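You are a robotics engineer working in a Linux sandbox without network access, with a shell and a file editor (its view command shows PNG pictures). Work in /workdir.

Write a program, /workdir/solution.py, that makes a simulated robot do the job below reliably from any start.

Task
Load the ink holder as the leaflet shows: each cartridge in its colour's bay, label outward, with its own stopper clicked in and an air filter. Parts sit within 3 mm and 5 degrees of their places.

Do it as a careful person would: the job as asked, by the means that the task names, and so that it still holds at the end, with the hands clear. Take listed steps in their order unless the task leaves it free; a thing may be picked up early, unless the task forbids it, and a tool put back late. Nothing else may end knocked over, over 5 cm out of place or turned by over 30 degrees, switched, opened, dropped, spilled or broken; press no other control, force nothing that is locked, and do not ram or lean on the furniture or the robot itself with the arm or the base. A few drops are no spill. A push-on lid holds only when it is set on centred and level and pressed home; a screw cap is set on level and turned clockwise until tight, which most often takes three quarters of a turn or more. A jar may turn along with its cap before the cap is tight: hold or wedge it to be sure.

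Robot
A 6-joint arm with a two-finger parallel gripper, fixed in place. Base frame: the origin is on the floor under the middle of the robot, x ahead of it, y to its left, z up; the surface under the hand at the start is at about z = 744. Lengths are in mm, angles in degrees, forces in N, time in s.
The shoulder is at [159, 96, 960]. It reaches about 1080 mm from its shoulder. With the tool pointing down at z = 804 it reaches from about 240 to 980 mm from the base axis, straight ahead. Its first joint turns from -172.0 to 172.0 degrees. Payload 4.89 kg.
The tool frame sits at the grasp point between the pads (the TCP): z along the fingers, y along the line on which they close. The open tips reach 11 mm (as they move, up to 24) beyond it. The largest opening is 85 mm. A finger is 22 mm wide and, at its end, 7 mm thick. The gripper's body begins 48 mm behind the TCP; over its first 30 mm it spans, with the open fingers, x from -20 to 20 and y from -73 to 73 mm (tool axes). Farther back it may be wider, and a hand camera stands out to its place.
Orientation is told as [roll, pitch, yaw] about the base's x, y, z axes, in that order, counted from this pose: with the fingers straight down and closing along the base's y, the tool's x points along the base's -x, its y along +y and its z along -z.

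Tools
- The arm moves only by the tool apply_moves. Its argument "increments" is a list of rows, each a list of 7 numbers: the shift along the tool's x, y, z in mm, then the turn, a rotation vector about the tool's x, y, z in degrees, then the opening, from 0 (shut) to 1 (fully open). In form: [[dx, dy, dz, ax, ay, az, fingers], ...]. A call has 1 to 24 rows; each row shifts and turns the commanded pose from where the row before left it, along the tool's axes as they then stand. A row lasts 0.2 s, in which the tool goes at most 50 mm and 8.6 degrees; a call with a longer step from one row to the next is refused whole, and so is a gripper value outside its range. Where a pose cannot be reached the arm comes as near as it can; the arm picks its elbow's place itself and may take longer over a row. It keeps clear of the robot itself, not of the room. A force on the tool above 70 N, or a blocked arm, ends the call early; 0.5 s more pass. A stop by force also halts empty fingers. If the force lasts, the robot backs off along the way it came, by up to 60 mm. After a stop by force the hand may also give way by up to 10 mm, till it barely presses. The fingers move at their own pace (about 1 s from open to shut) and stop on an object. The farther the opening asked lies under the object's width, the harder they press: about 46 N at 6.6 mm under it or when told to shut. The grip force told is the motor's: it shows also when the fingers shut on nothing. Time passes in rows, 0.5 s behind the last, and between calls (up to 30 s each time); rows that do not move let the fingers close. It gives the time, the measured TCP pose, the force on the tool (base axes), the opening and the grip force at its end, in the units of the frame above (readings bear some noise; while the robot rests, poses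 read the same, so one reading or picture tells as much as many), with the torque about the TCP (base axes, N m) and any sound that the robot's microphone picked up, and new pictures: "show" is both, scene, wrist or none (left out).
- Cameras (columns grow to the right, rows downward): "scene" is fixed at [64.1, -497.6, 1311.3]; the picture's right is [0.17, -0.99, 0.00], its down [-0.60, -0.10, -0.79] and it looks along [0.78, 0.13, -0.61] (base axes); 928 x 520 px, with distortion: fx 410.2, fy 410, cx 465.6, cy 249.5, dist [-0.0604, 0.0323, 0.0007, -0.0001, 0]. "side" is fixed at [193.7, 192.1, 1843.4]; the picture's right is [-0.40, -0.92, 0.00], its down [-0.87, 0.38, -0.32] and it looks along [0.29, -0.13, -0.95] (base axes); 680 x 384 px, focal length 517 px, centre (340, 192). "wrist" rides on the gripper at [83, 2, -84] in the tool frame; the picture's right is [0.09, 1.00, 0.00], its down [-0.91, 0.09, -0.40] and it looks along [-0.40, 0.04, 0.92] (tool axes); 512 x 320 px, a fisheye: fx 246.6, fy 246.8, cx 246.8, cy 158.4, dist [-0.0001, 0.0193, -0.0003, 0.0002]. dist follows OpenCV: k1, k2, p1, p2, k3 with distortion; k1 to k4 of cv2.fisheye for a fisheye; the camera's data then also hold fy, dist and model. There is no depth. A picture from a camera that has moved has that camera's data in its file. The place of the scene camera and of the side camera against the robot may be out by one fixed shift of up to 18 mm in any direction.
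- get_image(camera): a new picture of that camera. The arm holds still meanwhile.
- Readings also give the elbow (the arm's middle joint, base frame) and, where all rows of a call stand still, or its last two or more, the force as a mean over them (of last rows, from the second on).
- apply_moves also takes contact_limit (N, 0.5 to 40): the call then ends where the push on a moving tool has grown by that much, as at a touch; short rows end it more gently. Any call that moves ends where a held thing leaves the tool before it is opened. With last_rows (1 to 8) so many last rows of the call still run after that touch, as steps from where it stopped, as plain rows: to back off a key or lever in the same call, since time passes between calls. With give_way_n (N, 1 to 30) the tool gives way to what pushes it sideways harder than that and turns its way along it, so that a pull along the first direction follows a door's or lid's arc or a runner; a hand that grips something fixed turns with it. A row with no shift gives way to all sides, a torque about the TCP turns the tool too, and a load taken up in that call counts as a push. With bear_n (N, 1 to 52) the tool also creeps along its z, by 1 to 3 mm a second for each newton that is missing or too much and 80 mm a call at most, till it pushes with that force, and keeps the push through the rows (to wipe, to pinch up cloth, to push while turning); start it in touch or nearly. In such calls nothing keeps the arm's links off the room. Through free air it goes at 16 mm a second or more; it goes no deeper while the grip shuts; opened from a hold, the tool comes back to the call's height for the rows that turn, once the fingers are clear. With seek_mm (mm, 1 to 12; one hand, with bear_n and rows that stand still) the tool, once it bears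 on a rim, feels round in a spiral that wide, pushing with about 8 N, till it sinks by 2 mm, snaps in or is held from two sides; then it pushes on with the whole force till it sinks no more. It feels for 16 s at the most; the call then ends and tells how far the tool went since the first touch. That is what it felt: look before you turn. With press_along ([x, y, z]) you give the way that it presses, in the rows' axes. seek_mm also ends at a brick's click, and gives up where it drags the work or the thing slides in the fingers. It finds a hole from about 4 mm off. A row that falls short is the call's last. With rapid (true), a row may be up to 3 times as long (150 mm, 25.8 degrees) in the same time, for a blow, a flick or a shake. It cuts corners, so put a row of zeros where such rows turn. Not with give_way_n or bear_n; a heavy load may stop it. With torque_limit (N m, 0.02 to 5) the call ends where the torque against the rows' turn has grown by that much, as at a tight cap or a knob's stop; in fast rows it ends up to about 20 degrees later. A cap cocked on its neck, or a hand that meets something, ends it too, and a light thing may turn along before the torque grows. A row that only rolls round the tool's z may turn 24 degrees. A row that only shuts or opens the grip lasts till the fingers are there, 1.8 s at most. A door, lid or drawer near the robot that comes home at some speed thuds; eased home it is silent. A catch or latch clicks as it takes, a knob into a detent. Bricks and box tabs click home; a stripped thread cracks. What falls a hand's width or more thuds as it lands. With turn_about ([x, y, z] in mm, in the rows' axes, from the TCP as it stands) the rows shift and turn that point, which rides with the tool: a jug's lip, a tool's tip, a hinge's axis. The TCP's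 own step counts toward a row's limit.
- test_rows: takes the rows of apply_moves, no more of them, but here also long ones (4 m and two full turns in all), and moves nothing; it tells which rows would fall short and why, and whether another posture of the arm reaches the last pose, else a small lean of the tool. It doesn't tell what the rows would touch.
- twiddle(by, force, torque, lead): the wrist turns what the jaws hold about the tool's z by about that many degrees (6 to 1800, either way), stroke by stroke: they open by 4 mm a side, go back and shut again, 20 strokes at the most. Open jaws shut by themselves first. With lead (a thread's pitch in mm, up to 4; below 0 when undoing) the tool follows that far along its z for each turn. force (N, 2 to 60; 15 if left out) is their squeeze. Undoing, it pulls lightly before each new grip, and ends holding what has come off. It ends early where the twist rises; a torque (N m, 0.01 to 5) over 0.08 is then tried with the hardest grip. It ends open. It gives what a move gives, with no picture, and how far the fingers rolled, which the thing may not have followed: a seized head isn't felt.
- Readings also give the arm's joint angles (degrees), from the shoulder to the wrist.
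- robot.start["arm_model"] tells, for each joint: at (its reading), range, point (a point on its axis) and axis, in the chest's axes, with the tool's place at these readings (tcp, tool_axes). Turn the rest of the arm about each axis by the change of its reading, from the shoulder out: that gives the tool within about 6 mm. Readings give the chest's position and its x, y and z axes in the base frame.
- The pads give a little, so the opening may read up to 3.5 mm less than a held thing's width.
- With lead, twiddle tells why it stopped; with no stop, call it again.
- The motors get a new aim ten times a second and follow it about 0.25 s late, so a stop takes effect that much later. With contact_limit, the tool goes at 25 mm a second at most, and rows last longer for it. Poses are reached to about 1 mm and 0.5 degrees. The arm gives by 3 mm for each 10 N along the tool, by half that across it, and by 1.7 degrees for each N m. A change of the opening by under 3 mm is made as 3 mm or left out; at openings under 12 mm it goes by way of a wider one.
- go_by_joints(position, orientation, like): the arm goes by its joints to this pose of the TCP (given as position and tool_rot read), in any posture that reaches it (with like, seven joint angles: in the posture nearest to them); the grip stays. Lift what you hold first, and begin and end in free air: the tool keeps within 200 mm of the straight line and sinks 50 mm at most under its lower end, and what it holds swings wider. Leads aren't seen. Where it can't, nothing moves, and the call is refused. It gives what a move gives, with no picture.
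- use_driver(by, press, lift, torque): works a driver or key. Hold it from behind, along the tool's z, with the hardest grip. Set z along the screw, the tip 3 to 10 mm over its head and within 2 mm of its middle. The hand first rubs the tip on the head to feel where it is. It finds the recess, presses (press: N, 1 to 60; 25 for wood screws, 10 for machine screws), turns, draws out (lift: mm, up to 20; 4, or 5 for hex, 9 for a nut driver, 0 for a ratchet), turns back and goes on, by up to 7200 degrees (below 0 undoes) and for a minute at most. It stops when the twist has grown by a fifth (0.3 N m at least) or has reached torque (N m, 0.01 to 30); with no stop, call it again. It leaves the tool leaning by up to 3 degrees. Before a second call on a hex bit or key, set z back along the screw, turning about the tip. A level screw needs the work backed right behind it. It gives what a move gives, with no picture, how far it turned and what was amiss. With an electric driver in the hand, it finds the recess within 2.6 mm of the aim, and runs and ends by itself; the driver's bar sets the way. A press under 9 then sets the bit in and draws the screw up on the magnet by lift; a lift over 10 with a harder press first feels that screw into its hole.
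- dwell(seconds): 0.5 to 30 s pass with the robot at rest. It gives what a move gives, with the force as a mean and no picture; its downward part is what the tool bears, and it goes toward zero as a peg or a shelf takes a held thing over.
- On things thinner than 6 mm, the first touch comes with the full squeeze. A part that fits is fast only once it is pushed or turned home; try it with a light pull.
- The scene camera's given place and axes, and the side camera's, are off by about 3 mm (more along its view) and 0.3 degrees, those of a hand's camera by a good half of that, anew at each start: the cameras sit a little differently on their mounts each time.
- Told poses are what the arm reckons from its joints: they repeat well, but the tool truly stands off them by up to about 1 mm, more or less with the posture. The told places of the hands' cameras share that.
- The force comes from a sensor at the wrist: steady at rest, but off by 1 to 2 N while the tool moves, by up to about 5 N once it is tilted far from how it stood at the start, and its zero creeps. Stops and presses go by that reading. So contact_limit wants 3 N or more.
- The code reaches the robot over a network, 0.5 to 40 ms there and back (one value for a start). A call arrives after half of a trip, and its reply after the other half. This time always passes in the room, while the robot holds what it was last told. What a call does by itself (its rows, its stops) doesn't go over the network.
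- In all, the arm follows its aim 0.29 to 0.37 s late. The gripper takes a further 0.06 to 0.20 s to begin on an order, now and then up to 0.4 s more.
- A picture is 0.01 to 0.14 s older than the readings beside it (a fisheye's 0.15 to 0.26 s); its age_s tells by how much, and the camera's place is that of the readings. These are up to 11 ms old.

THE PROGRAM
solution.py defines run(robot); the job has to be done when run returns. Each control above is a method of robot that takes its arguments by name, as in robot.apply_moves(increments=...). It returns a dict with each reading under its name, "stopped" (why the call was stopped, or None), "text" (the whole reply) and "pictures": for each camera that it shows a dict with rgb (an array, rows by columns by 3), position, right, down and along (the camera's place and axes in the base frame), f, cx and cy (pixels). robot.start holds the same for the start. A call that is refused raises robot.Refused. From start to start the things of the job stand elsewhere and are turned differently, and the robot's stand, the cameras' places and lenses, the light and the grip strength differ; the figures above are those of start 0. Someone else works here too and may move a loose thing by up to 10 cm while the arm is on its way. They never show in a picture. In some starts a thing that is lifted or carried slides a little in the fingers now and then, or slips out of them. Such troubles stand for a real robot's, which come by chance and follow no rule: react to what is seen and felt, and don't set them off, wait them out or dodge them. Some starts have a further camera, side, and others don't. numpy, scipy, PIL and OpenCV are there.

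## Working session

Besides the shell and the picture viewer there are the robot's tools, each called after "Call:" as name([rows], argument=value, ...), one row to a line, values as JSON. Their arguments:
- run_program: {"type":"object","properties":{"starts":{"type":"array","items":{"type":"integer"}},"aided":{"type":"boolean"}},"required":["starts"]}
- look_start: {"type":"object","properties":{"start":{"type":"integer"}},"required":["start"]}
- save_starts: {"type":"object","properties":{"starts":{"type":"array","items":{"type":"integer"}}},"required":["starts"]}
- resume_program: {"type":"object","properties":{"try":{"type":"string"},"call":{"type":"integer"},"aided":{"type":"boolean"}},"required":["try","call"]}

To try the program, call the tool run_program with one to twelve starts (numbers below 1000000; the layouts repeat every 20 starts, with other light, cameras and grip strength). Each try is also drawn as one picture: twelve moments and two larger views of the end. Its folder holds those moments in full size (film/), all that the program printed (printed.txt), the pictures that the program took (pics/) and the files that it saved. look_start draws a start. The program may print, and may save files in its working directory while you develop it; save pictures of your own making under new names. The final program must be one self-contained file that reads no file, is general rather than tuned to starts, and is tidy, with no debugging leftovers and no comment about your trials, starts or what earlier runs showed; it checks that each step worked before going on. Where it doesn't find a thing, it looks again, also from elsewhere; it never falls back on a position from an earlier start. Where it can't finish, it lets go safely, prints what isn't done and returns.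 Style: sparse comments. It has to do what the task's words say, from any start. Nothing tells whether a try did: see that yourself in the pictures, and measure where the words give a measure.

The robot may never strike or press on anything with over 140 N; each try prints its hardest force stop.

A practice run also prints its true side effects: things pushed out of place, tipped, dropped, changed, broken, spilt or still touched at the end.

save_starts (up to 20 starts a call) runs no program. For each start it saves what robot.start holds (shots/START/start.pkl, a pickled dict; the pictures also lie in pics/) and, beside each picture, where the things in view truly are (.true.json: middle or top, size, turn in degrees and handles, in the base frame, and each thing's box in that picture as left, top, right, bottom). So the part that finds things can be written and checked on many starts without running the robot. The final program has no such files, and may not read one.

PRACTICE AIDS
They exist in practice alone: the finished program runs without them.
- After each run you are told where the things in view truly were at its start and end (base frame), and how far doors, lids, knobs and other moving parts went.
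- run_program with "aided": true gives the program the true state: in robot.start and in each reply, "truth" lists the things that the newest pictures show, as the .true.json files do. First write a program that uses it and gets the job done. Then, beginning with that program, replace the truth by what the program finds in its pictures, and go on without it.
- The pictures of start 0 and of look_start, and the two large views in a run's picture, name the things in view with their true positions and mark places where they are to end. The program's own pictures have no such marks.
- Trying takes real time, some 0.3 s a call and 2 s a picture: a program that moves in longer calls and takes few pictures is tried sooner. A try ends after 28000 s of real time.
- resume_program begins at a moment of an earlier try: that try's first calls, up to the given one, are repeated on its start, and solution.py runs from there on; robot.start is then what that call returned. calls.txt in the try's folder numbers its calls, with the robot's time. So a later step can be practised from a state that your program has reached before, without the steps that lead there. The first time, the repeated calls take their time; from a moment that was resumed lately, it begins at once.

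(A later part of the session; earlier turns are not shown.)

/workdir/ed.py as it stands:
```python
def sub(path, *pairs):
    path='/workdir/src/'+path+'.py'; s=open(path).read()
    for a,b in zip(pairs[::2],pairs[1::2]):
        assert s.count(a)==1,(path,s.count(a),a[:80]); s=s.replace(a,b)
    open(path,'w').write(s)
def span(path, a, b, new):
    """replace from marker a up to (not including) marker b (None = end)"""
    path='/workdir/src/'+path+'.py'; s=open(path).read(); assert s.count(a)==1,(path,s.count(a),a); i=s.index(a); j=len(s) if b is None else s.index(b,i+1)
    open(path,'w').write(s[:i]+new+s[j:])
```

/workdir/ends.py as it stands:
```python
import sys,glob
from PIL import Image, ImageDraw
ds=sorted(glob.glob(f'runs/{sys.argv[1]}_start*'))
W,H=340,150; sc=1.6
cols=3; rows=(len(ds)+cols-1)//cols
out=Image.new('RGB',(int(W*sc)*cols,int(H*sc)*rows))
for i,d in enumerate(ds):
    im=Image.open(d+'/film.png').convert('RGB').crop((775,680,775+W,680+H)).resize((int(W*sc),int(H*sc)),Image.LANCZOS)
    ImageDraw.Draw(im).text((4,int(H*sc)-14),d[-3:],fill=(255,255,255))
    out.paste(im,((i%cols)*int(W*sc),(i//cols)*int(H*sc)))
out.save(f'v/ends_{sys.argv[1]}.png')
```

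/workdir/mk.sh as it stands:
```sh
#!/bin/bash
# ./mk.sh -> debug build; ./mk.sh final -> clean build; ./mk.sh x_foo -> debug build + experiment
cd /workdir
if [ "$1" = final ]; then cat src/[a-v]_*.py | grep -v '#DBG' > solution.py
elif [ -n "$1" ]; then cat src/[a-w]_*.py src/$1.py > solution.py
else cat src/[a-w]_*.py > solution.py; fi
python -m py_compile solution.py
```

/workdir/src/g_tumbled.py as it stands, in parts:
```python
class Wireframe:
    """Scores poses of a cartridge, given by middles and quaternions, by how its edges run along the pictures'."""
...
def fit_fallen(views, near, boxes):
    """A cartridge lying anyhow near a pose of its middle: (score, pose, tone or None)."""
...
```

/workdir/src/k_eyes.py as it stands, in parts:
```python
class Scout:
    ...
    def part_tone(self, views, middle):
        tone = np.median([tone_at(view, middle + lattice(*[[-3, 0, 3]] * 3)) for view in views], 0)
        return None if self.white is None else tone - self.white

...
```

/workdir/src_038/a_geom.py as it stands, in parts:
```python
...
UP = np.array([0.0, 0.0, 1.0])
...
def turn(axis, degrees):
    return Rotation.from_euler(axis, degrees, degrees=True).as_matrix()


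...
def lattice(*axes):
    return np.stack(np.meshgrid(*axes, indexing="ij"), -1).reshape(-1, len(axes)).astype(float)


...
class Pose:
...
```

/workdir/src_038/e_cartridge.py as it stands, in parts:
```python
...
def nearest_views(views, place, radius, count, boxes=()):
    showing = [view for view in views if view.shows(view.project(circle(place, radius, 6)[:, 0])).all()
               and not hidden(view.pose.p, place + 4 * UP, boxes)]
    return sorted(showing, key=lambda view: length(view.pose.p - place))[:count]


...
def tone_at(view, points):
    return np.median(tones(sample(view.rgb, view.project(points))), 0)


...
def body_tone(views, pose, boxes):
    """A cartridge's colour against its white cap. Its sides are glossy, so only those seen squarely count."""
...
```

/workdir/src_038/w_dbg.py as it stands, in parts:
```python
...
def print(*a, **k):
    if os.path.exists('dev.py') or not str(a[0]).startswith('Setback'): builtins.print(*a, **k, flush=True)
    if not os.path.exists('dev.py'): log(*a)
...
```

```bash
cd /workdir && md5sum solution.py && grep -n "def note_fallen" -A24 src/k_eyes.py && grep -n "shades" src/g_tumbled.py; (python t27.py 2 > o1.txt 2>&1 &); python t27.py 3 > o2.txt 2>&1; sleep 4; cat o1.txt o2.txt | cut -c1-200; sed -n 1,40p src/h_plan.py; cat t21.py | head -30
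```

```text
2c4b7e92294fca158b624592b9ca6f61  solution.py
83:    def note_fallen(self, views):
84-        room = self.room
85-        known = [thing.colour for thing in room.things if thing.kind == "cartridge"]
86-        missing = [k for k, colour in enumerate(COLOURS) if colour not in known]
87-        if len(known) >= 6 or self.white is None:
88-            return
89-        boxes, fits = room.boxes(), []
90-        where_lost = [tool.at_height(50) for tool in self.hand.losses[-1:]]
91-        for near in (*where_lost, *spot_fallen(views, missing, self.white, boxes)):
92-            nearest = nearest_views(views, near.p + 20 * UP, 20, 5, boxes)
93-            if len(nearest) > 1:
94-                score, pose, tone = fit_fallen(nearest, near, boxes)
95-                log('fallen?', near.p, '%.2f' % score, pose.p, pose.R[:, 2], tone) #DBG
96-                thing = Thing("cartridge", pose, self.part_tone(nearest, pose(-75 * UP)) if tone is None else tone)
97-                fits += [(score - 0.2 * colour_gaps(thing.tone)[colour], thing, colour) for colour in missing]
98-        for score, thing, colour in best_first(fits):
99-            wanted = colour in missing and self.count("cartridge") < 6
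100-            if wanted and score > 0.25 and clearance(thing.middle[None], room.boxes()) > 8:
101-                room.things.append(thing)
102-                missing.remove(colour)
103-        self.name_colours("cartridge")
104-
105-    def note_parts(self, views):
106-        room, boxes, fits = self.room, self.room.boxes(), []
107-        for place in spot_parts(views, boxes)[:20 + 15 * min(self.surveys, 4)]:
60:    shades = np.array([-0.1 if tone is None else tone[0] for tone in seen]).reshape(2, 2)
61:    darkest = np.argmin(shades + 0.01 * shades[:, ::-1])
[('magenta', array([-102.,  229.,   47.]), 0, array([-0.4,  1.8, -1.4], dtype=float32)), ('yellow', array([-144.,  425.,   47.]), 0, array([-0.5,  0.2,  2.8], dtype=float32)), ('orange', array([106., 
[ 42. 308.  28.] 0.56 [ 48. 319.  13.] False [-0.2 -0.  -0.1] [0.8 0.9 1.6 1.2 1.4 0. ] 5
[ 38. 308.  14.] 0.55 [ 48. 319.  14.] False [-0.2 -0.  -0.1] [0.8 0.9 1.6 1.2 1.4 0. ] 5
[ 48. 318.  14.] 0.54 [ 48. 319.  14.] False [-0.2 -0.  -0.1] [0.8 0.9 1.6 1.2 1.4 0. ] 5
[ 14. 336.  14.] 0.53 [ 48. 319.  13.] False [-0.2 -0.  -0.1] [0.8 0.9 1.6 1.2 1.4 0. ] 5
[-262.  480.   28.] 0.50 [-247.  443.   32.] True [-0.1  0.2  0.2] [1.1 1.4 1.4 1.  1.1 0.5] 2
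[-78. 256.  14.] 0.45 [-60. 204.  29.] True [ 0. -0. -0.] [1.3 1.1 1.7 1.3 1.5 0.5] 4
[ 186. -156.   28.] 0.37 [ 170. -157.  111.] True [-0.1  0.1 -0. ] [1.1 1.1 1.6 1.2 1.3 0.3] 5
[190. 328.  48.] 0.33 [170. 310.  37.] True [-0.1  0.   0. ] [1.1 1.1 1.6 1.2 1.4 0.3] 5
[('yellow', array([-144.,  425.,   48.]), 0, array([-0.5,  0.2,  2.7], dtype=float32)), ('magenta', array([-103.,  228.,   48.]), 0, array([-0.4,  1.9, -1.4], dtype=float32)), ('orange', array([106., 
[ 48. 318.  14.] 0.57 [ 47. 319.  13.] False [-0.2 -0.  -0.1] [0.8 0.9 1.6 1.2 1.4 0. ] 5
[ 30. 308.  28.] 0.57 [ 48. 319.  13.] False [-0.2 -0.  -0.1] [0.8 0.9 1.6 1.2 1.4 0. ] 5
[ 42. 312.  14.] 0.56 [ 47. 318.  14.] False [-0.2 -0.  -0.1] [0.8 0.9 1.6 1.2 1.4 0. ] 5
[ 22. 340.  14.] 0.54 [ 47. 319.  14.] False [-0.2 -0.  -0.1] [0.8 0.9 1.6 1.2 1.4 0. ] 5
[-238.  456.   48.] 0.51 [-254.  435.   30.] True [-0.1  0.2  0.2] [1.1 1.4 1.4 1.  1.  0.5] 3
[-62. 204.  28.] 0.45 [-61. 204.  28.] True [-0.  0. -0.] [1.2 1.1 1.7 1.3 1.5 0.4] 5
[150. 132.  48.] 0.33 [126. 135.  35.] True [-0.1  0.2  0.1] [1.  1.3 1.4 1.  1.  0.4] 5
[  6. 124.  14.] 0.32 [ 7. 99. 29.] True [-1.2  0.1 -0.1] [0.2 1.3 1.7 1.4 1.5 1. ] 5


@functools.lru_cache(maxsize=None)
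def solid(kind):
    """Corners (low, high) of boxes round a kind of thing, and points on its surface."""
    if kind == "cartridge":
        block = -CARTRIDGE / [2, 2, 1], CARTRIDGE * [0.5, 0.5, 0]
        return [block], Box(*block).surface(7)
    pieces = SHAPES[kind].pieces
    blocks = [([-radius, -radius, start], [radius, radius, end]) for (start, radius), *_, (end, _) in pieces]
    rings = np.concatenate([np.linspace(a, b, 4) for piece in pieces for a, b in zip(piece, piece[1:])])
    return blocks, np.concatenate([circle(z * UP, radius, 24)[:, 0] for z, radius in rings])


class Thing:
    """A cartridge, stopper or filter; its z axis points up once it is in its place."""

    def __init__(self, kind, pose, tone=None):
        self.kind, self.pose, self.tone = kind, pose, tone
        self.colour, self.done, self.tries = None, False, 0
        self.sill = 0.0  # The height of what the fingertips have met beside it, such as ink tubes.

    @property
    def points(self):
        return solid(self.kind)[1]

    @property
    def tilt(self):
        return angle_between(self.pose.R[:, 2], UP)

    @property
    def middle(self):
        return self.pose(self.points.mean(0)) if self.kind == "cartridge" else self.pose.p

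    def sits_at(self, place):
        turned = abs(heading(self.pose.R[:, 0])) if self.kind == "cartridge" else 0
        return length(self.pose.p - place) < 2.5 and max(self.tilt, turned) < 4

    def boxes(self):
        return [Box(low, high, self.pose) for low, high in solid(self.kind)[0]]
from t4 import *
def surveys(V):
    runs=[];cur=[]
    for v in V+[None]:
        if v is not None and abs(v.tool.p[2]-230)<3: cur.append(v)
        else:
            while len(cur)>10: runs.append(cur[:21]); cur=cur[21:]
            cur=[]
    return runs
def worldF(run,layout):
    V=loadF(run); runs=surveys(V)
    r=FakeRobot(); r.start=pickle.load(open(f'shots/{layout}/start.pkl','rb')); job=Job(r)
    job.arm.work_in(V[0].H); job.arm.mount=V[0].mount
    def search(n):
        S=runs[n]
        def sv(): job.scout.surveys+=1; return S
        job.scout.survey=sv; job.scout.side_views=lambda t:V[V.index(S[-1])+1:][:3]; job.scout.search()
    search(0)
    return job,V,runs,search
def w542():
    job,V,runs,search=worldF('039_start542',2)
    for t in job.room.things:
        if t.kind=='cartridge' and t.colour in COLOURS[:5]: t.pose=Pose(place_of('cartridge',t.colour)); t.done=True
    return job,V,runs,search
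if __name__=='__main__':
    job,V,runs,search=w542(); print([(len(r),r[0].file[-13:-10],r[-1].file[-13:-10]) for r in runs]); 
    true=V[0].H.local(np.array([785,69,769.])); print('true',true)
    print([(v.file[-13:-10],*np.round(v.pose.p).astype(int).tolist()) for v in V[V.index(runs[2][0]):] if not any(v in r for r in runs)])
    job.scout.note_parts=lambda v:None
    for n in range(2,len(runs)): search(n)
```

```bash
cd /workdir && cat >> t27.py <<'E'
near=Pose([-61,205,28],turn('y',90)); nv=nearest_views(S,near.p+20*UP,20,5,boxes)
score,pose,tone=fit_fallen(nv,near,boxes); print('refit',score,pose.p,tone)
mid=pose@Pose(Wireframe.MIDDLE)
for flips in lattice([0,180],[0,180]):
    q=mid@Pose(R=turn('xz',flips))@Pose(-Wireframe.MIDDLE)
    print(flips,q.p.round(),q.R[:,0].round(1),body_tone(nv,q,boxes),job.scout.part_tone(nv,q(-75*UP)))
E
(python t27.py 2 > o1.txt 2>&1 &); python t27.py 3 > o2.txt 2>&1; sleep 4; tail -n5 o1.txt o2.txt | cut -c1-200
```

```text
==> o1.txt <==
refit 0.4432441305374111 [-76.6 160.   26. ] None
[0. 0.] [-77. 160.  26.] [ 0. -0. -1.] None [-0.  0. -0.]
[  0. 180.] [-77. 160.  26.] [-0.  0.  1.] [-0. -0.  0.] [-0.  0. -0.]
[180.   0.] [-45. 249.  26.] [ 0. -0. -1.] None [-0.6  0.  -0. ]
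[180. 180.] [-45. 249.  26.] [-0.  0.  1.] [ 0. -0. -0.] [-0.6  0.  -0. ]

==> o2.txt <==
refit 0.44401726159932314 [-77.  159.7  27.7] None
[0. 0.] [-77. 160.  28.] [-0. -0. -1.] None [-0.2  0.  -0. ]
[  0. 180.] [-77. 160.  28.] [0. 0. 1.] [ 0. -0.  0.] [-0.2  0.  -0. ]
[180.   0.] [-45. 249.  28.] [-0. -0. -1.] None [-0.7  0.1  0. ]
[180. 180.] [-45. 249.  28.] [0. 0. 1.] [ 0. -0. -0.] [-0.7  0.1  0. ]
```

```bash
cd /workdir && grep -n "def tone_at" -A4 src/*.py; python - <<'E'
from ed import *
sub('g_tumbled',
"""    shades = np.array([-0.1 if tone is None else tone[0] for tone in seen]).reshape(2, 2)
    darkest = np.argmin(shades + 0.01 * shades[:, ::-1])
""","""    feet = [np.median([tone_at(view, pose(np.outer([-72, -80], UP)))[0] for view in views]) for pose in alike]
    darkest = np.argmin([(-0.1 if tone is None else tone[0]) + 0.02 * foot for tone, foot in zip(seen, feet)])
""")
E
(timeout 560 python t26.py 562 561 568 569 578 > o1.txt 2>&1 &) ; timeout 560 python t26.py 577 563 564 573 > o2.txt 2>&1; sleep 15; cat o1.txt o2.txt | grep -v near | grep -v "found \[\]" | grep -v " 0 -> black err . 0" | cut -c1-160
```

```text
src/e_cartridge.py:111:def tone_at(view, points):
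src/e_cartridge.py-112-    return np.median(tones(sample(view.rgb, view.project(points))), 0)
src/e_cartridge.py-113-
src/e_cartridge.py-114-
src/e_cartridge.py-115-def colour_gaps(tone):
562 348 black [ 44. 221.  27.] 90 -> black err 2 91 ['0.51'] 43s
562 348 grey [ 47. 319.  14.] 90 -> grey err 0 90 ['0.52'] 43s
   found [('grey', array([ 47., 318.,  14.]), 90), ('black', array([ 44., 221.,  26.]), 91)]
562 507 black [-61. 205.  28.] 90 -> black err 1 92 ['0.45'] 44s
562 507 grey [ 47. 319.  14.] 90 -> grey err 1 89 ['0.56'] 44s
   found [('grey', array([ 48., 319.,  13.]), 89), ('black', array([-60., 204.,  29.]), 92)]
562 621 black [-61. 205.  28.] 90 -> black err 1 90 ['0.45'] 46s
562 621 grey [ 47. 319.  14.] 90 -> grey err 1 90 ['0.57'] 46s
   found [('grey', array([ 48., 319.,  13.]), 90), ('black', array([-61., 204.,  28.]), 90)]
561 784 magenta [153.  35.  17.] 93 -> magenta err 2 92 ['0.56'] 19s
   found [('magenta', array([154.,  36.,  16.]), 92)]
568 476 cyan [133. -14.  18.] 90 -> cyan err 1 89 ['0.61'] 19s
   found [('cyan', array([133., -15.,  18.]), 89)]
568 688 cyan [-144.  407.   14.] 90 -> cyan err 2 89 ['0.65'] 16s
   found [('cyan', array([-143.,  405.,   13.]), 89)]
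569 1038 cyan [-100.  181.   28.] 90 -> cyan err 1 90 ['0.56'] 18s
   found [('cyan', array([-100.,  181.,   28.]), 90)]
578 354 black [164. 115.  17.] 92 -> black err 1 93 ['0.49'] 30s
   found [('black', array([164., 116.,  16.]), 93)]
578 605 black [-72. 222.  14.] 90 -> black err 1 89 ['0.49'] 28s
   found [('black', array([-72., 222.,  13.]), 89)]
578 844 black [-156.  271.   14.] 90 -> black err 1 90 ['0.55'] 31s
578 844 yellow [-152.  366.   14.] 90 -> yellow err 0 88 ['0.56'] 31s
   found [('yellow', array([-151.,  365.,   14.]), 88), ('black', array([-155.,  271.,   13.]), 90)]
   found [('black', array([-13., 207.,  47.]), 180)]
   found [('black', array([-14., 207.,  47.]), 180)]
   found [('black', array([-13., 207.,  47.]), 179)]
563 595 black [-51. 286.  15.] 90 -> black err 2 90 ['0.57'] 32s
   found [('black', array([-52., 286.,  13.]), 90)]
563 785 black [-65. 232.  29.] 90 -> black err 1 89 ['0.52'] 31s
   found [('black', array([-65., 232.,  28.]), 89)]
564 408 black [-64. 223.  28.] 90 -> black err 0 90 ['0.51'] 28s
   found [('black', array([-64., 223.,  28.]), 90)]
564 593 black [ 1. 75. 60.] 90 -> black err 1 87 ['0.44'] 28s
   found [('black', array([ 2., 75., 59.]), 87)]
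564 825 cyan [-78. 200.  28.] 90 -> cyan err 1 90 ['0.60'] 18s
   found [('cyan', array([-77., 200.,  28.]), 90)]
573 576 black [-35. 222.  14.] 90 -> black err 1 90 ['0.49'] 31s
   found [('black', array([-34., 222.,  13.]), 90)]
573 738 black [-215.  286.   28.] 90 -> black err 1 89 ['0.49'] 27s
   found [('black', array([-215.,  286.,   28.]), 89)]
573 850 black [-215.  286.   28.] 90 -> black err 1 89 ['0.50'] 28s
   found [('black', array([-215.,  287.,   27.]), 89)]
```

```bash
cd /workdir && ./mk.sh final && python lint.py; awk 'length>120' solution.py; grep -n "log(\|dbg_\|truth\|open(" solution.py; wc -l solution.py; cp solution.py final_042.py; rm -rf src_042; cp -r src src_042; md5sum solution.py; ls runs | sed 's/.*start//' | sort -n | uniq | tail -3
```

```text
unused global []
426:        image = np.log(image + 0.03)
587:    r, g, b = np.moveaxis(np.log(rgb + 8.0), -1, 0)
811:        image = np.log(cv2.GaussianBlur(image, (0, 0), 1.5) + 2)
2036 solution.py
14bfc26f1ad1f3100d46c3e2d183d6c4  solution.py
573
577
578
```

Call:
run_program(starts=[580,581,582,583,584,585,586,587,588,589])

```text
start 580: the program ran to its end; ended at 1772 s after 827 calls; force stops 0; side effects: none; picture: runs/042_start580/film.png
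truly, at the start (base frame, mm): black ink cartridge middle [398.0, -54.0, 792.0], turned -179.0 degrees; air filter middle [590.0, -17.0, 772.0], turned -105.0 degrees; cyan ink cartridge middle [553.0, 124.0, 792.0], turned 72.0 degrees; air filter middle [367.0, -329.0, 760.0], turned -72.0 degrees; magenta ink cartridge middle [605.0, 357.0, 792.0], turned 160.0 degrees; air filter middle [345.0, -273.0, 760.0], turned -126.0 degrees; yellow ink cartridge middle [704.0, 160.0, 792.0], turned -150.0 degrees; air filter middle [643.0, -577.0, 760.0], turned 111.0 degrees; orange ink cartridge middle [502.0, 260.0, 792.0], turned -115.0 degrees; air filter middle [432.0, -208.0, 760.0], turned -125.0 degrees; grey ink cartridge middle [568.0, 283.0, 792.0], turned -11.0 degrees; air filter middle [723.0, -158.0, 754.0], turned 88.0 degrees; black stopper middle [456.0, -105.0, 752.0], turned 102.0 degrees; cyan stopper middle [418.0, -383.0, 752.0], turned -139.0 degrees; magenta stopper middle [686.0, -232.0, 752.0], turned 10.0 degrees; yellow stopper middle [487.0, -23.0, 752.0], turned -61.0 degrees
truly, at the end (base frame, mm): black ink cartridge middle [576.0, 26.0, 804.0], turned -94.0 degrees; air filter middle [588.0, -22.0, 854.0], turned -85.0 degrees; cyan ink cartridge middle [573.0, -22.0, 804.0], turned -94.0 degrees; air filter middle [579.0, -163.0, 854.0], turned -71.0 degrees; magenta ink cartridge middle [570.0, -69.0, 804.0], turned -93.0 degrees; air filter middle [581.0, -116.0, 854.0], turned -125.0 degrees; yellow ink cartridge middle [566.0, -115.0, 804.0], turned -93.0 degrees; air filter middle [576.0, -211.0, 854.0], turned 111.0 degrees; orange ink cartridge middle [564.0, -162.0, 804.0], turned -93.0 degrees; air filter middle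 [590.0, 25.0, 854.0], turned -125.0 degrees; grey ink cartridge middle [561.0, -209.0, 804.0], turned -94.0 degrees; air filter middle [584.0, -70.0, 854.0], turned -176.0 degrees; black stopper middle [561.0, 27.0, 853.0], turned 132.0 degrees; cyan stopper middle [558.0, -21.0, 853.0], turned 140.0 degrees; magenta stopper middle [555.0, -68.0, 853.0], turned 167.0 degrees; yellow stopper middle [552.0, -114.0, 853.0], turned -165.0 degrees
The holder is loaded.

start 581: the program ran to its end; ended at 1534 s after 758 calls; force stops 0; side effects: none; picture: runs/042_start581/film.png
truly, at the start (base frame, mm): black ink cartridge middle [604.0, 127.0, 788.0], turned -15.0 degrees; air filter middle [620.0, -154.0, 756.0], turned 85.0 degrees; cyan ink cartridge middle [845.0, 437.0, 788.0], turned -178.0 degrees; air filter middle [894.0, 27.0, 756.0], turned -71.0 degrees; magenta ink cartridge middle [746.0, 459.0, 788.0], turned 65.0 degrees; air filter middle [885.0, 237.0, 756.0], turned 40.0 degrees; yellow ink cartridge middle [556.0, 354.0, 788.0], turned 68.0 degrees; air filter middle [542.0, 97.0, 756.0], turned 26.0 degrees; orange ink cartridge middle [592.0, 223.0, 788.0], turned -12.0 degrees; air filter middle [896.0, -166.0, 756.0], turned -4.0 degrees; grey ink cartridge middle [731.0, 572.0, 788.0], turned 34.0 degrees; air filter middle [811.0, 178.0, 756.0], turned -85.0 degrees; black stopper middle [767.0, -186.0, 748.0], turned -129.0 degrees; cyan stopper middle [745.0, 61.0, 760.0], turned 11.0 degrees; magenta stopper middle [661.0, -245.0, 748.0], turned -135.0 degrees; yellow stopper middle [807.0, -14.0, 748.0], turned 67.0 degrees
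truly, at the end (base frame, mm): black ink cartridge middle [726.0, 299.0, 800.0], turned -84.0 degrees; air filter middle [761.0, 113.0, 850.0], turned 84.0 degrees; cyan ink cartridge middle [731.0, 252.0, 800.0], turned -84.0 degrees; air filter middle [756.0, 159.0, 850.0], turned -70.0 degrees; magenta ink cartridge middle [737.0, 206.0, 800.0], turned -84.0 degrees; air filter middle [746.0, 254.0, 850.0], turned 40.0 degrees; yellow ink cartridge middle [742.0, 158.0, 800.0], turned -84.0 degrees; air filter middle [752.0, 207.0, 850.0], turned 27.0 degrees; orange ink cartridge middle [746.0, 112.0, 800.0], turned -84.0 degrees; air filter middle [766.0, 66.0, 850.0], turned -3.0 degrees; grey ink cartridge middle [752.0, 65.0, 800.0], turned -84.0 degrees; air filter middle [741.0, 300.0, 850.0], turned 110.0 degrees; black stopper middle [712.0, 297.0, 850.0], turned -93.0 degrees; cyan stopper middle [717.0, 251.0, 850.0], turned 178.0 degrees; magenta stopper middle [722.0, 204.0, 850.0], turned -141.0 degrees; yellow stopper middle [727.0, 157.0, 850.0], turned 155.0 degrees
Setback: there is no room to grip a stopper.
The holder is loaded.

start 582: the program ran to its end; ended at 1674 s after 785 calls; force stops 0; side effects: none; picture: runs/042_start582/film.png
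truly, at the start (base frame, mm): black ink cartridge middle [539.0, 270.0, 786.0], turned 20.0 degrees; air filter middle [699.0, -191.0, 754.0], turned -147.0 degrees; cyan ink cartridge middle [649.0, 359.0, 786.0], turned 69.0 degrees; air filter middle [726.0, -224.0, 748.0], turned -41.0 degrees; magenta ink cartridge middle [530.0, 195.0, 786.0], turned -175.0 degrees; air filter middle [741.0, -375.0, 754.0], turned 167.0 degrees; yellow ink cartridge middle [491.0, 405.0, 786.0], turned -174.0 degrees; air filter middle [551.0, -161.0, 754.0], turned -63.0 degrees; orange ink cartridge middle [732.0, 230.0, 786.0], turned 1.0 degrees; air filter middle [768.0, -202.0, 754.0], turned 101.0 degrees; grey ink cartridge middle [619.0, 234.0, 786.0], turned -164.0 degrees; air filter middle [703.0, -116.0, 754.0], turned 154.0 degrees; black stopper middle [477.0, -59.0, 746.0], turned -172.0 degrees; cyan stopper middle [440.0, 13.0, 746.0], turned 16.0 degrees; magenta stopper middle [504.0, -170.0, 746.0], turned 70.0 degrees; yellow stopper middle [724.0, -298.0, 746.0], turned -149.0 degrees
truly, at the end (base frame, mm): black ink cartridge middle [628.0, 91.0, 798.0], turned -92.0 degrees; air filter middle [639.0, -4.0, 848.0], turned -147.0 degrees; cyan ink cartridge middle [627.0, 44.0, 798.0], turned -92.0 degrees; air filter middle [637.0, -97.0, 848.0], turned -137.0 degrees; magenta ink cartridge middle [625.0, -3.0, 798.0], turned -92.0 degrees; air filter middle [634.0, -144.0, 848.0], turned 167.0 degrees; yellow ink cartridge middle [624.0, -50.0, 798.0], turned -92.0 degrees; air filter middle [641.0, 44.0, 848.0], turned -63.0 degrees; orange ink cartridge middle [622.0, -97.0, 798.0], turned -92.0 degrees; air filter middle [638.0, -51.0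, 848.0], turned 101.0 degrees; grey ink cartridge middle [620.0, -143.0, 798.0], turned -92.0 degrees; air filter middle [643.0, 91.0, 848.0], turned 5.0 degrees; black stopper middle [614.0, 92.0, 848.0], turned -147.0 degrees; cyan stopper middle [612.0, 45.0, 848.0], turned 178.0 degrees; magenta stopper middle [610.0, -3.0, 848.0], turned -13.0 degrees; yellow stopper middle [609.0, -49.0, 848.0], turned -180.0 degrees
Setback: it slipped out of the fingers.
The holder is loaded.

start 583: the program ran to its end; ended at 1712 s after 795 calls; force stops 0; side effects: none; picture: runs/042_start583/film.png
truly, at the start (base frame, mm): black ink cartridge middle [515.0, 232.0, 782.0], turned -108.0 degrees; air filter middle [510.0, -9.0, 750.0], turned 179.0 degrees; cyan ink cartridge middle [709.0, 344.0, 782.0], turned 153.0 degrees; air filter middle [763.0, -8.0, 746.0], turned 20.0 degrees; magenta ink cartridge middle [700.0, 202.0, 782.0], turned -73.0 degrees; air filter middle [700.0, -68.0, 750.0], turned -24.0 degrees; yellow ink cartridge middle [422.0, 148.0, 782.0], turned -84.0 degrees; air filter middle [509.0, -114.0, 750.0], turned 96.0 degrees; orange ink cartridge middle [801.0, -18.0, 782.0], turned 24.0 degrees; air filter middle [768.0, -232.0, 750.0], turned 114.0 degrees; grey ink cartridge middle [615.0, 431.0, 782.0], turned 23.0 degrees; air filter middle [764.0, -295.0, 750.0], turned 42.0 degrees; black stopper middle [529.0, -418.0, 742.0], turned -87.0 degrees; cyan stopper middle [470.0, -141.0, 742.0], turned 93.0 degrees; magenta stopper middle [764.0, -347.0, 742.0], turned 92.0 degrees; yellow stopper middle [696.0, -397.0, 742.0], turned 127.0 degrees
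truly, at the end (base frame, mm): black ink cartridge middle [618.0, 90.0, 794.0], turned -87.0 degrees; air filter middle [634.0, 44.0, 844.0], turned 178.0 degrees; cyan ink cartridge middle [619.0, 43.0, 794.0], turned -87.0 degrees; air filter middle [635.0, -4.0, 844.0], turned -24.0 degrees; magenta ink cartridge middle [621.0, -4.0, 794.0], turned -87.0 degrees; air filter middle [632.0, 91.0, 844.0], turned 142.0 degrees; yellow ink cartridge middle [623.0, -51.0, 794.0], turned -87.0 degrees; air filter middle [638.0, -51.0, 844.0], turned 96.0 degrees; orange ink cartridge middle [626.0, -97.0, 794.0], turned -87.0 degrees; air filter middle [641.0, -97.0, 844.0], turned 114.0 degrees; grey ink cartridge middle [627.0, -145.0, 794.0], turned -88.0 degrees; air filter middle [642.0, -144.0, 844.0], turned 42.0 degrees; black stopper middle [603.0, 90.0, 843.0], turned 146.0 degrees; cyan stopper middle [604.0, 42.0, 843.0], turned -178.0 degrees; magenta stopper middle [607.0, -5.0, 843.0], turned 61.0 degrees; yellow stopper middle [608.0, -52.0, 843.0], turned -144.0 degrees
Setback: the fingers did not close on it as planned.
The holder is loaded.

start 584: the program ran to its end; ended at 1513 s after 722 calls; force stops 0; side effects: none; picture: runs/042_start584/film.png
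truly, at the start (base frame, mm): black ink cartridge middle [698.0, 100.0, 792.0], turned -82.0 degrees; air filter middle [619.0, -90.0, 760.0], turned 5.0 degrees; cyan ink cartridge middle [726.0, 195.0, 792.0], turned -102.0 degrees; air filter middle [756.0, -254.0, 760.0], turned -178.0 degrees; magenta ink cartridge middle [639.0, 309.0, 792.0], turned 99.0 degrees; air filter middle [807.0, -471.0, 760.0], turned 11.0 degrees; yellow ink cartridge middle [773.0, 85.0, 792.0], turned 167.0 degrees; air filter middle [584.0, -184.0, 760.0], turned -76.0 degrees; orange ink cartridge middle [867.0, 210.0, 792.0], turned 177.0 degrees; air filter middle [846.0, -295.0, 760.0], turned -35.0 degrees; grey ink cartridge middle [577.0, -11.0, 792.0], turned 64.0 degrees; air filter middle [835.0, -242.0, 760.0], turned 76.0 degrees; black stopper middle [561.0, -476.0, 752.0], turned 56.0 degrees; cyan stopper middle [546.0, -416.0, 752.0], turned 37.0 degrees; magenta stopper middle [571.0, -256.0, 752.0], turned -38.0 degrees; yellow stopper middle [768.0, -181.0, 752.0], turned 111.0 degrees
truly, at the end (base frame, mm): black ink cartridge middle [702.0, 26.0, 804.0], turned -92.0 degrees; air filter middle [714.0, -23.0, 854.0], turned 5.0 degrees; cyan ink cartridge middle [699.0, -22.0, 804.0], turned -92.0 degrees; air filter middle [716.0, 25.0, 854.0], turned -177.0 degrees; magenta ink cartridge middle [698.0, -69.0, 804.0], turned -92.0 degrees; air filter middle [707.0, -210.0, 854.0], turned 12.0 degrees; yellow ink cartridge middle [696.0, -116.0, 804.0], turned -92.0 degrees; air filter middle [713.0, -70.0, 854.0], turned -76.0 degrees; orange ink cartridge middle [694.0, -163.0, 804.0], turned -92.0 degrees; air filter middle [709.0, -163.0,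 854.0], turned -35.0 degrees; grey ink cartridge middle [692.0, -209.0, 804.0], turned -92.0 degrees; air filter middle [710.0, -116.0, 854.0], turned 61.0 degrees; black stopper middle [687.0, 27.0, 854.0], turned 179.0 degrees; cyan stopper middle [685.0, -21.0, 854.0], turned -163.0 degrees; magenta stopper middle [684.0, -68.0, 854.0], turned 177.0 degrees; yellow stopper middle [682.0, -115.0, 854.0], turned -153.0 degrees
The holder is loaded.

start 585: the program ran to its end; ended at 1552 s after 719 calls; force stops 0; side effects: none; picture: runs/042_start585/film.png
truly, at the start (base frame, mm): black ink cartridge middle [797.0, 172.0, 787.0], turned 127.0 degrees; air filter middle [823.0, -223.0, 755.0], turned 83.0 degrees; cyan ink cartridge middle [510.0, -52.0, 787.0], turned -16.0 degrees; air filter middle [758.0, -147.0, 755.0], turned 110.0 degrees; magenta ink cartridge middle [786.0, 265.0, 787.0], turned -72.0 degrees; air filter middle [714.0, -156.0, 755.0], turned -104.0 degrees; yellow ink cartridge middle [530.0, 171.0, 787.0], turned 105.0 degrees; air filter middle [817.0, -161.0, 755.0], turned -114.0 degrees; orange ink cartridge middle [559.0, 351.0, 787.0], turned 176.0 degrees; air filter middle [517.0, -232.0, 755.0], turned 19.0 degrees; grey ink cartridge middle [816.0, 67.0, 787.0], turned 153.0 degrees; air filter middle [689.0, -426.0, 755.0], turned -82.0 degrees; black stopper middle [648.0, -377.0, 747.0], turned -112.0 degrees; cyan stopper middle [520.0, -350.0, 747.0], turned -56.0 degrees; magenta stopper middle [591.0, -12.0, 747.0], turned -140.0 degrees; yellow stopper middle [718.0, 29.0, 747.0], turned 8.0 degrees
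truly, at the end (base frame, mm): black ink cartridge middle [661.0, 133.0, 799.0], turned -88.0 degrees; air filter middle [681.0, -8.0, 849.0], turned 83.0 degrees; cyan ink cartridge middle [664.0, 87.0, 799.0], turned -88.0 degrees; air filter middle [678.0, 87.0, 849.0], turned 110.0 degrees; magenta ink cartridge middle [665.0, 39.0, 799.0], turned -88.0 degrees; air filter middle [676.0, 134.0, 849.0], turned -180.0 degrees; yellow ink cartridge middle [666.0, -8.0, 799.0], turned -88.0 degrees; air filter middle [679.0, 40.0, 849.0], turned -114.0 degrees; orange ink cartridge middle [668.0, -55.0, 799.0], turned -88.0 degrees; air filter middle [683.0, -54.0, 849.0], turned 19.0 degrees; grey ink cartridge middle [670.0, -102.0, 799.0], turned -88.0 degrees; air filter middle [684.0, -101.0, 849.0], turned -82.0 degrees; black stopper middle [647.0, 133.0, 849.0], turned -143.0 degrees; cyan stopper middle [649.0, 86.0, 849.0], turned -178.0 degrees; magenta stopper middle [650.0, 39.0, 849.0], turned 174.0 degrees; yellow stopper middle [652.0, -9.0, 849.0], turned -61.0 degrees
The holder is loaded.

start 586: the program ran to its end; ended at 1633 s after 788 calls; force stops 0; side effects: none; picture: runs/042_start586/film.png
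truly, at the start (base frame, mm): black ink cartridge middle [433.0, 446.0, 787.0], turned 77.0 degrees; air filter middle [770.0, -93.0, 755.0], turned 5.0 degrees; cyan ink cartridge middle [679.0, 403.0, 787.0], turned 124.0 degrees; air filter middle [736.0, 82.0, 752.0], turned -63.0 degrees; magenta ink cartridge middle [735.0, 353.0, 787.0], turned -152.0 degrees; air filter middle [705.0, -28.0, 755.0], turned -21.0 degrees; yellow ink cartridge middle [748.0, 242.0, 787.0], turned -11.0 degrees; air filter middle [490.0, -10.0, 755.0], turned -94.0 degrees; orange ink cartridge middle [503.0, 238.0, 787.0], turned -131.0 degrees; air filter middle [798.0, -196.0, 755.0], turned -32.0 degrees; grey ink cartridge middle [583.0, 590.0, 787.0], turned -24.0 degrees; air filter middle [495.0, 80.0, 755.0], turned 52.0 degrees; black stopper middle [511.0, 154.0, 747.0], turned -74.0 degrees; cyan stopper middle [715.0, -232.0, 747.0], turned -41.0 degrees; magenta stopper middle [725.0, -270.0, 747.0], turned -87.0 degrees; yellow stopper middle [559.0, 121.0, 747.0], turned -87.0 degrees
truly, at the end (base frame, mm): black ink cartridge middle [607.0, 239.0, 799.0], turned -83.0 degrees; air filter middle [637.0, 101.0, 849.0], turned 4.0 degrees; cyan ink cartridge middle [612.0, 192.0, 799.0], turned -84.0 degrees; air filter middle [648.0, 7.0, 849.0], turned -93.0 degrees; magenta ink cartridge middle [617.0, 146.0, 799.0], turned -84.0 degrees; air filter middle [621.0, 240.0, 850.0], turned -36.0 degrees; yellow ink cartridge middle [622.0, 99.0, 799.0], turned -84.0 degrees; air filter middle [631.0, 147.0, 850.0], turned -93.0 degrees; orange ink cartridge middle [628.0, 52.0, 799.0], turned -83.0 degrees; air filter middle [643.0, 54.0, 849.0], turned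 -32.0 degrees; grey ink cartridge middle [634.0, 6.0, 799.0], turned -83.0 degrees; air filter middle [626.0, 194.0, 850.0], turned -20.0 degrees; black stopper middle [592.0, 237.0, 849.0], turned -51.0 degrees; cyan stopper middle [598.0, 191.0, 849.0], turned -172.0 degrees; magenta stopper middle [602.0, 144.0, 849.0], turned 153.0 degrees; yellow stopper middle [608.0, 97.0, 849.0], turned -2.0 degrees
Setback: it slipped out of the fingers.
The holder is loaded.

start 587: the program ran to its end; ended at 1673 s after 788 calls; force stops 0; side effects: none; picture: runs/042_start587/film.png
truly, at the start (base frame, mm): black ink cartridge middle [858.0, 13.0, 789.0], turned -154.0 degrees; air filter middle [536.0, -280.0, 757.0], turned 163.0 degrees; cyan ink cartridge middle [665.0, 257.0, 789.0], turned -83.0 degrees; air filter middle [832.0, -172.0, 757.0], turned -154.0 degrees; magenta ink cartridge middle [601.0, 358.0, 789.0], turned -108.0 degrees; air filter middle [533.0, -394.0, 757.0], turned 87.0 degrees; yellow ink cartridge middle [486.0, 174.0, 789.0], turned 16.0 degrees; air filter middle [682.0, -237.0, 757.0], turned 116.0 degrees; orange ink cartridge middle [790.0, 239.0, 789.0], turned -49.0 degrees; air filter middle [599.0, -186.0, 757.0], turned -88.0 degrees; grey ink cartridge middle [801.0, 360.0, 789.0], turned 59.0 degrees; air filter middle [802.0, -38.0, 752.0], turned 105.0 degrees; black stopper middle [590.0, -384.0, 749.0], turned 10.0 degrees; cyan stopper middle [753.0, -43.0, 749.0], turned -46.0 degrees; magenta stopper middle [798.0, -389.0, 749.0], turned 122.0 degrees; yellow stopper middle [858.0, -63.0, 749.0], turned 85.0 degrees
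truly, at the end (base frame, mm): black ink cartridge middle [684.0, 106.0, 801.0], turned -87.0 degrees; air filter middle [709.0, -81.0, 852.0], turned 163.0 degrees; cyan ink cartridge middle [686.0, 59.0, 801.0], turned -87.0 degrees; air filter middle [704.0, 14.0, 851.0], turned -154.0 degrees; magenta ink cartridge middle [690.0, 13.0, 801.0], turned -87.0 degrees; air filter middle [713.0, -127.0, 851.0], turned 87.0 degrees; yellow ink cartridge middle [693.0, -34.0, 801.0], turned -87.0 degrees; air filter middle [698.0, 107.0, 851.0], turned -169.0 degrees; orange ink cartridge middle [695.0, -81.0, 801.0], turned -87.0 degrees; air filter middle [707.0, -34.0, 852.0], turned -88.0 degrees; grey ink cartridge middle [698.0, -128.0, 801.0], turned -86.0 degrees; air filter middle [701.0, 60.0, 851.0], turned -79.0 degrees; black stopper middle [670.0, 105.0, 851.0], turned -178.0 degrees; cyan stopper middle [672.0, 58.0, 851.0], turned 14.0 degrees; magenta stopper middle [675.0, 12.0, 851.0], turned 104.0 degrees; yellow stopper middle [678.0, -35.0, 851.0], turned 170.0 degrees
The holder is loaded.

start 588: the program ran to its end; ended at 1592 s after 749 calls; force stops 0; side effects: none; picture: runs/042_start588/film.png
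truly, at the start (base frame, mm): black ink cartridge middle [498.0, 73.0, 787.0], turned 76.0 degrees; air filter middle [515.0, -122.0, 755.0], turned 132.0 degrees; cyan ink cartridge middle [795.0, -17.0, 787.0], turned -136.0 degrees; air filter middle [540.0, -485.0, 755.0], turned -10.0 degrees; magenta ink cartridge middle [690.0, 257.0, 787.0], turned -71.0 degrees; air filter middle [830.0, -598.0, 755.0], turned 41.0 degrees; yellow ink cartridge middle [450.0, -82.0, 787.0], turned 3.0 degrees; air filter middle [838.0, -457.0, 755.0], turned -54.0 degrees; orange ink cartridge middle [640.0, 135.0, 787.0], turned -113.0 degrees; air filter middle [489.0, -317.0, 755.0], turned 110.0 degrees; grey ink cartridge middle [525.0, -1.0, 787.0], turned -146.0 degrees; air filter middle [634.0, -365.0, 755.0], turned -40.0 degrees; black stopper middle [612.0, -249.0, 747.0], turned 165.0 degrees; cyan stopper middle [825.0, -343.0, 747.0], turned -12.0 degrees; magenta stopper middle [822.0, -500.0, 747.0], turned -149.0 degrees; yellow stopper middle [707.0, -343.0, 747.0], turned -108.0 degrees
truly, at the end (base frame, mm): black ink cartridge middle [660.0, -54.0, 799.0], turned -86.0 degrees; air filter middle [678.0, -100.0, 850.0], turned 132.0 degrees; cyan ink cartridge middle [664.0, -101.0, 799.0], turned -86.0 degrees; air filter middle [688.0, -242.0, 850.0], turned -94.0 degrees; magenta ink cartridge middle [667.0, -149.0, 799.0], turned -86.0 degrees; air filter middle [691.0, -288.0, 850.0], turned 56.0 degrees; yellow ink cartridge middle [670.0, -195.0, 799.0], turned -86.0 degrees; air filter middle [685.0, -195.0, 849.0], turned -54.0 degrees; orange ink cartridge middle [674.0, -242.0, 799.0], turned -86.0 degrees; air filter middle [681.0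, -148.0, 850.0], turned 110.0 degrees; grey ink cartridge middle [677.0, -289.0, 799.0], turned -85.0 degrees; air filter middle [675.0, -53.0, 849.0], turned 34.0 degrees; black stopper middle [646.0, -56.0, 849.0], turned 174.0 degrees; cyan stopper middle [649.0, -102.0, 849.0], turned -172.0 degrees; magenta stopper middle [652.0, -150.0, 849.0], turned -175.0 degrees; yellow stopper middle [656.0, -196.0, 849.0], turned -173.0 degrees
The holder is loaded.

start 589: the program ran to its end; ended at 2137 s after 982 calls; force stops 0; side effects: none; picture: runs/042_start589/film.png
truly, at the start (base frame, mm): black ink cartridge middle [716.0, 265.0, 779.0], turned -66.0 degrees; air filter middle [819.0, -31.0, 741.0], turned 6.0 degrees; cyan ink cartridge middle [733.0, 357.0, 779.0], turned -92.0 degrees; air filter middle [917.0, -226.0, 747.0], turned 97.0 degrees; magenta ink cartridge middle [843.0, 335.0, 779.0], turned 71.0 degrees; air filter middle [913.0, -315.0, 747.0], turned 172.0 degrees; yellow ink cartridge middle [643.0, 257.0, 779.0], turned 13.0 degrees; air filter middle [806.0, 8.0, 741.0], turned -71.0 degrees; orange ink cartridge middle [829.0, 208.0, 779.0], turned 74.0 degrees; air filter middle [819.0, -400.0, 747.0], turned 15.0 degrees; grey ink cartridge middle [602.0, -23.0, 779.0], turned 44.0 degrees; air filter middle [910.0, -175.0, 747.0], turned 120.0 degrees; black stopper middle [654.0, -377.0, 739.0], turned -18.0 degrees; cyan stopper middle [856.0, -171.0, 739.0], turned 122.0 degrees; magenta stopper middle [876.0, -125.0, 739.0], turned 88.0 degrees; yellow stopper middle [909.0, 1.0, 739.0], turned 74.0 degrees
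truly, at the end (base frame, mm): black ink cartridge middle [737.0, 132.0, 791.0], turned -85.0 degrees; air filter middle [761.0, 40.0, 841.0], turned 121.0 degrees; cyan ink cartridge middle [741.0, 85.0, 791.0], turned -85.0 degrees; air filter middle [755.0, 86.0, 841.0], turned 97.0 degrees; magenta ink cartridge middle [746.0, 39.0, 791.0], turned -85.0 degrees; air filter middle [765.0, -8.0, 841.0], turned 171.0 degrees; yellow ink cartridge middle [750.0, -9.0, 791.0], turned -85.0 degrees; air filter middle [769.0, -55.0, 841.0], turned 86.0 degrees; orange ink cartridge middle [754.0, -56.0, 791.0], turned -85.0 degrees; air filter middle [772.0, -101.0, 841.0], turned 17.0 degrees; grey ink cartridge middle [757.0, -102.0, 791.0], turned -85.0 degrees; air filter middle [752.0, 133.0, 841.0], turned 120.0 degrees; black stopper middle [722.0, 131.0, 841.0], turned -175.0 degrees; cyan stopper middle [726.0, 84.0, 841.0], turned 15.0 degrees; magenta stopper middle [731.0, 38.0, 841.0], turned -75.0 degrees; yellow stopper middle [736.0, -10.0, 841.0], turned -152.0 degrees
Setback: it slipped out of the fingers.
Setback: it slipped out of the fingers.
The holder is loaded.
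```

```bash
cd /workdir && python ends.py 042; md5sum solution.py
```

```text
14bfc26f1ad1f3100d46c3e2d183d6c4  solution.py
```

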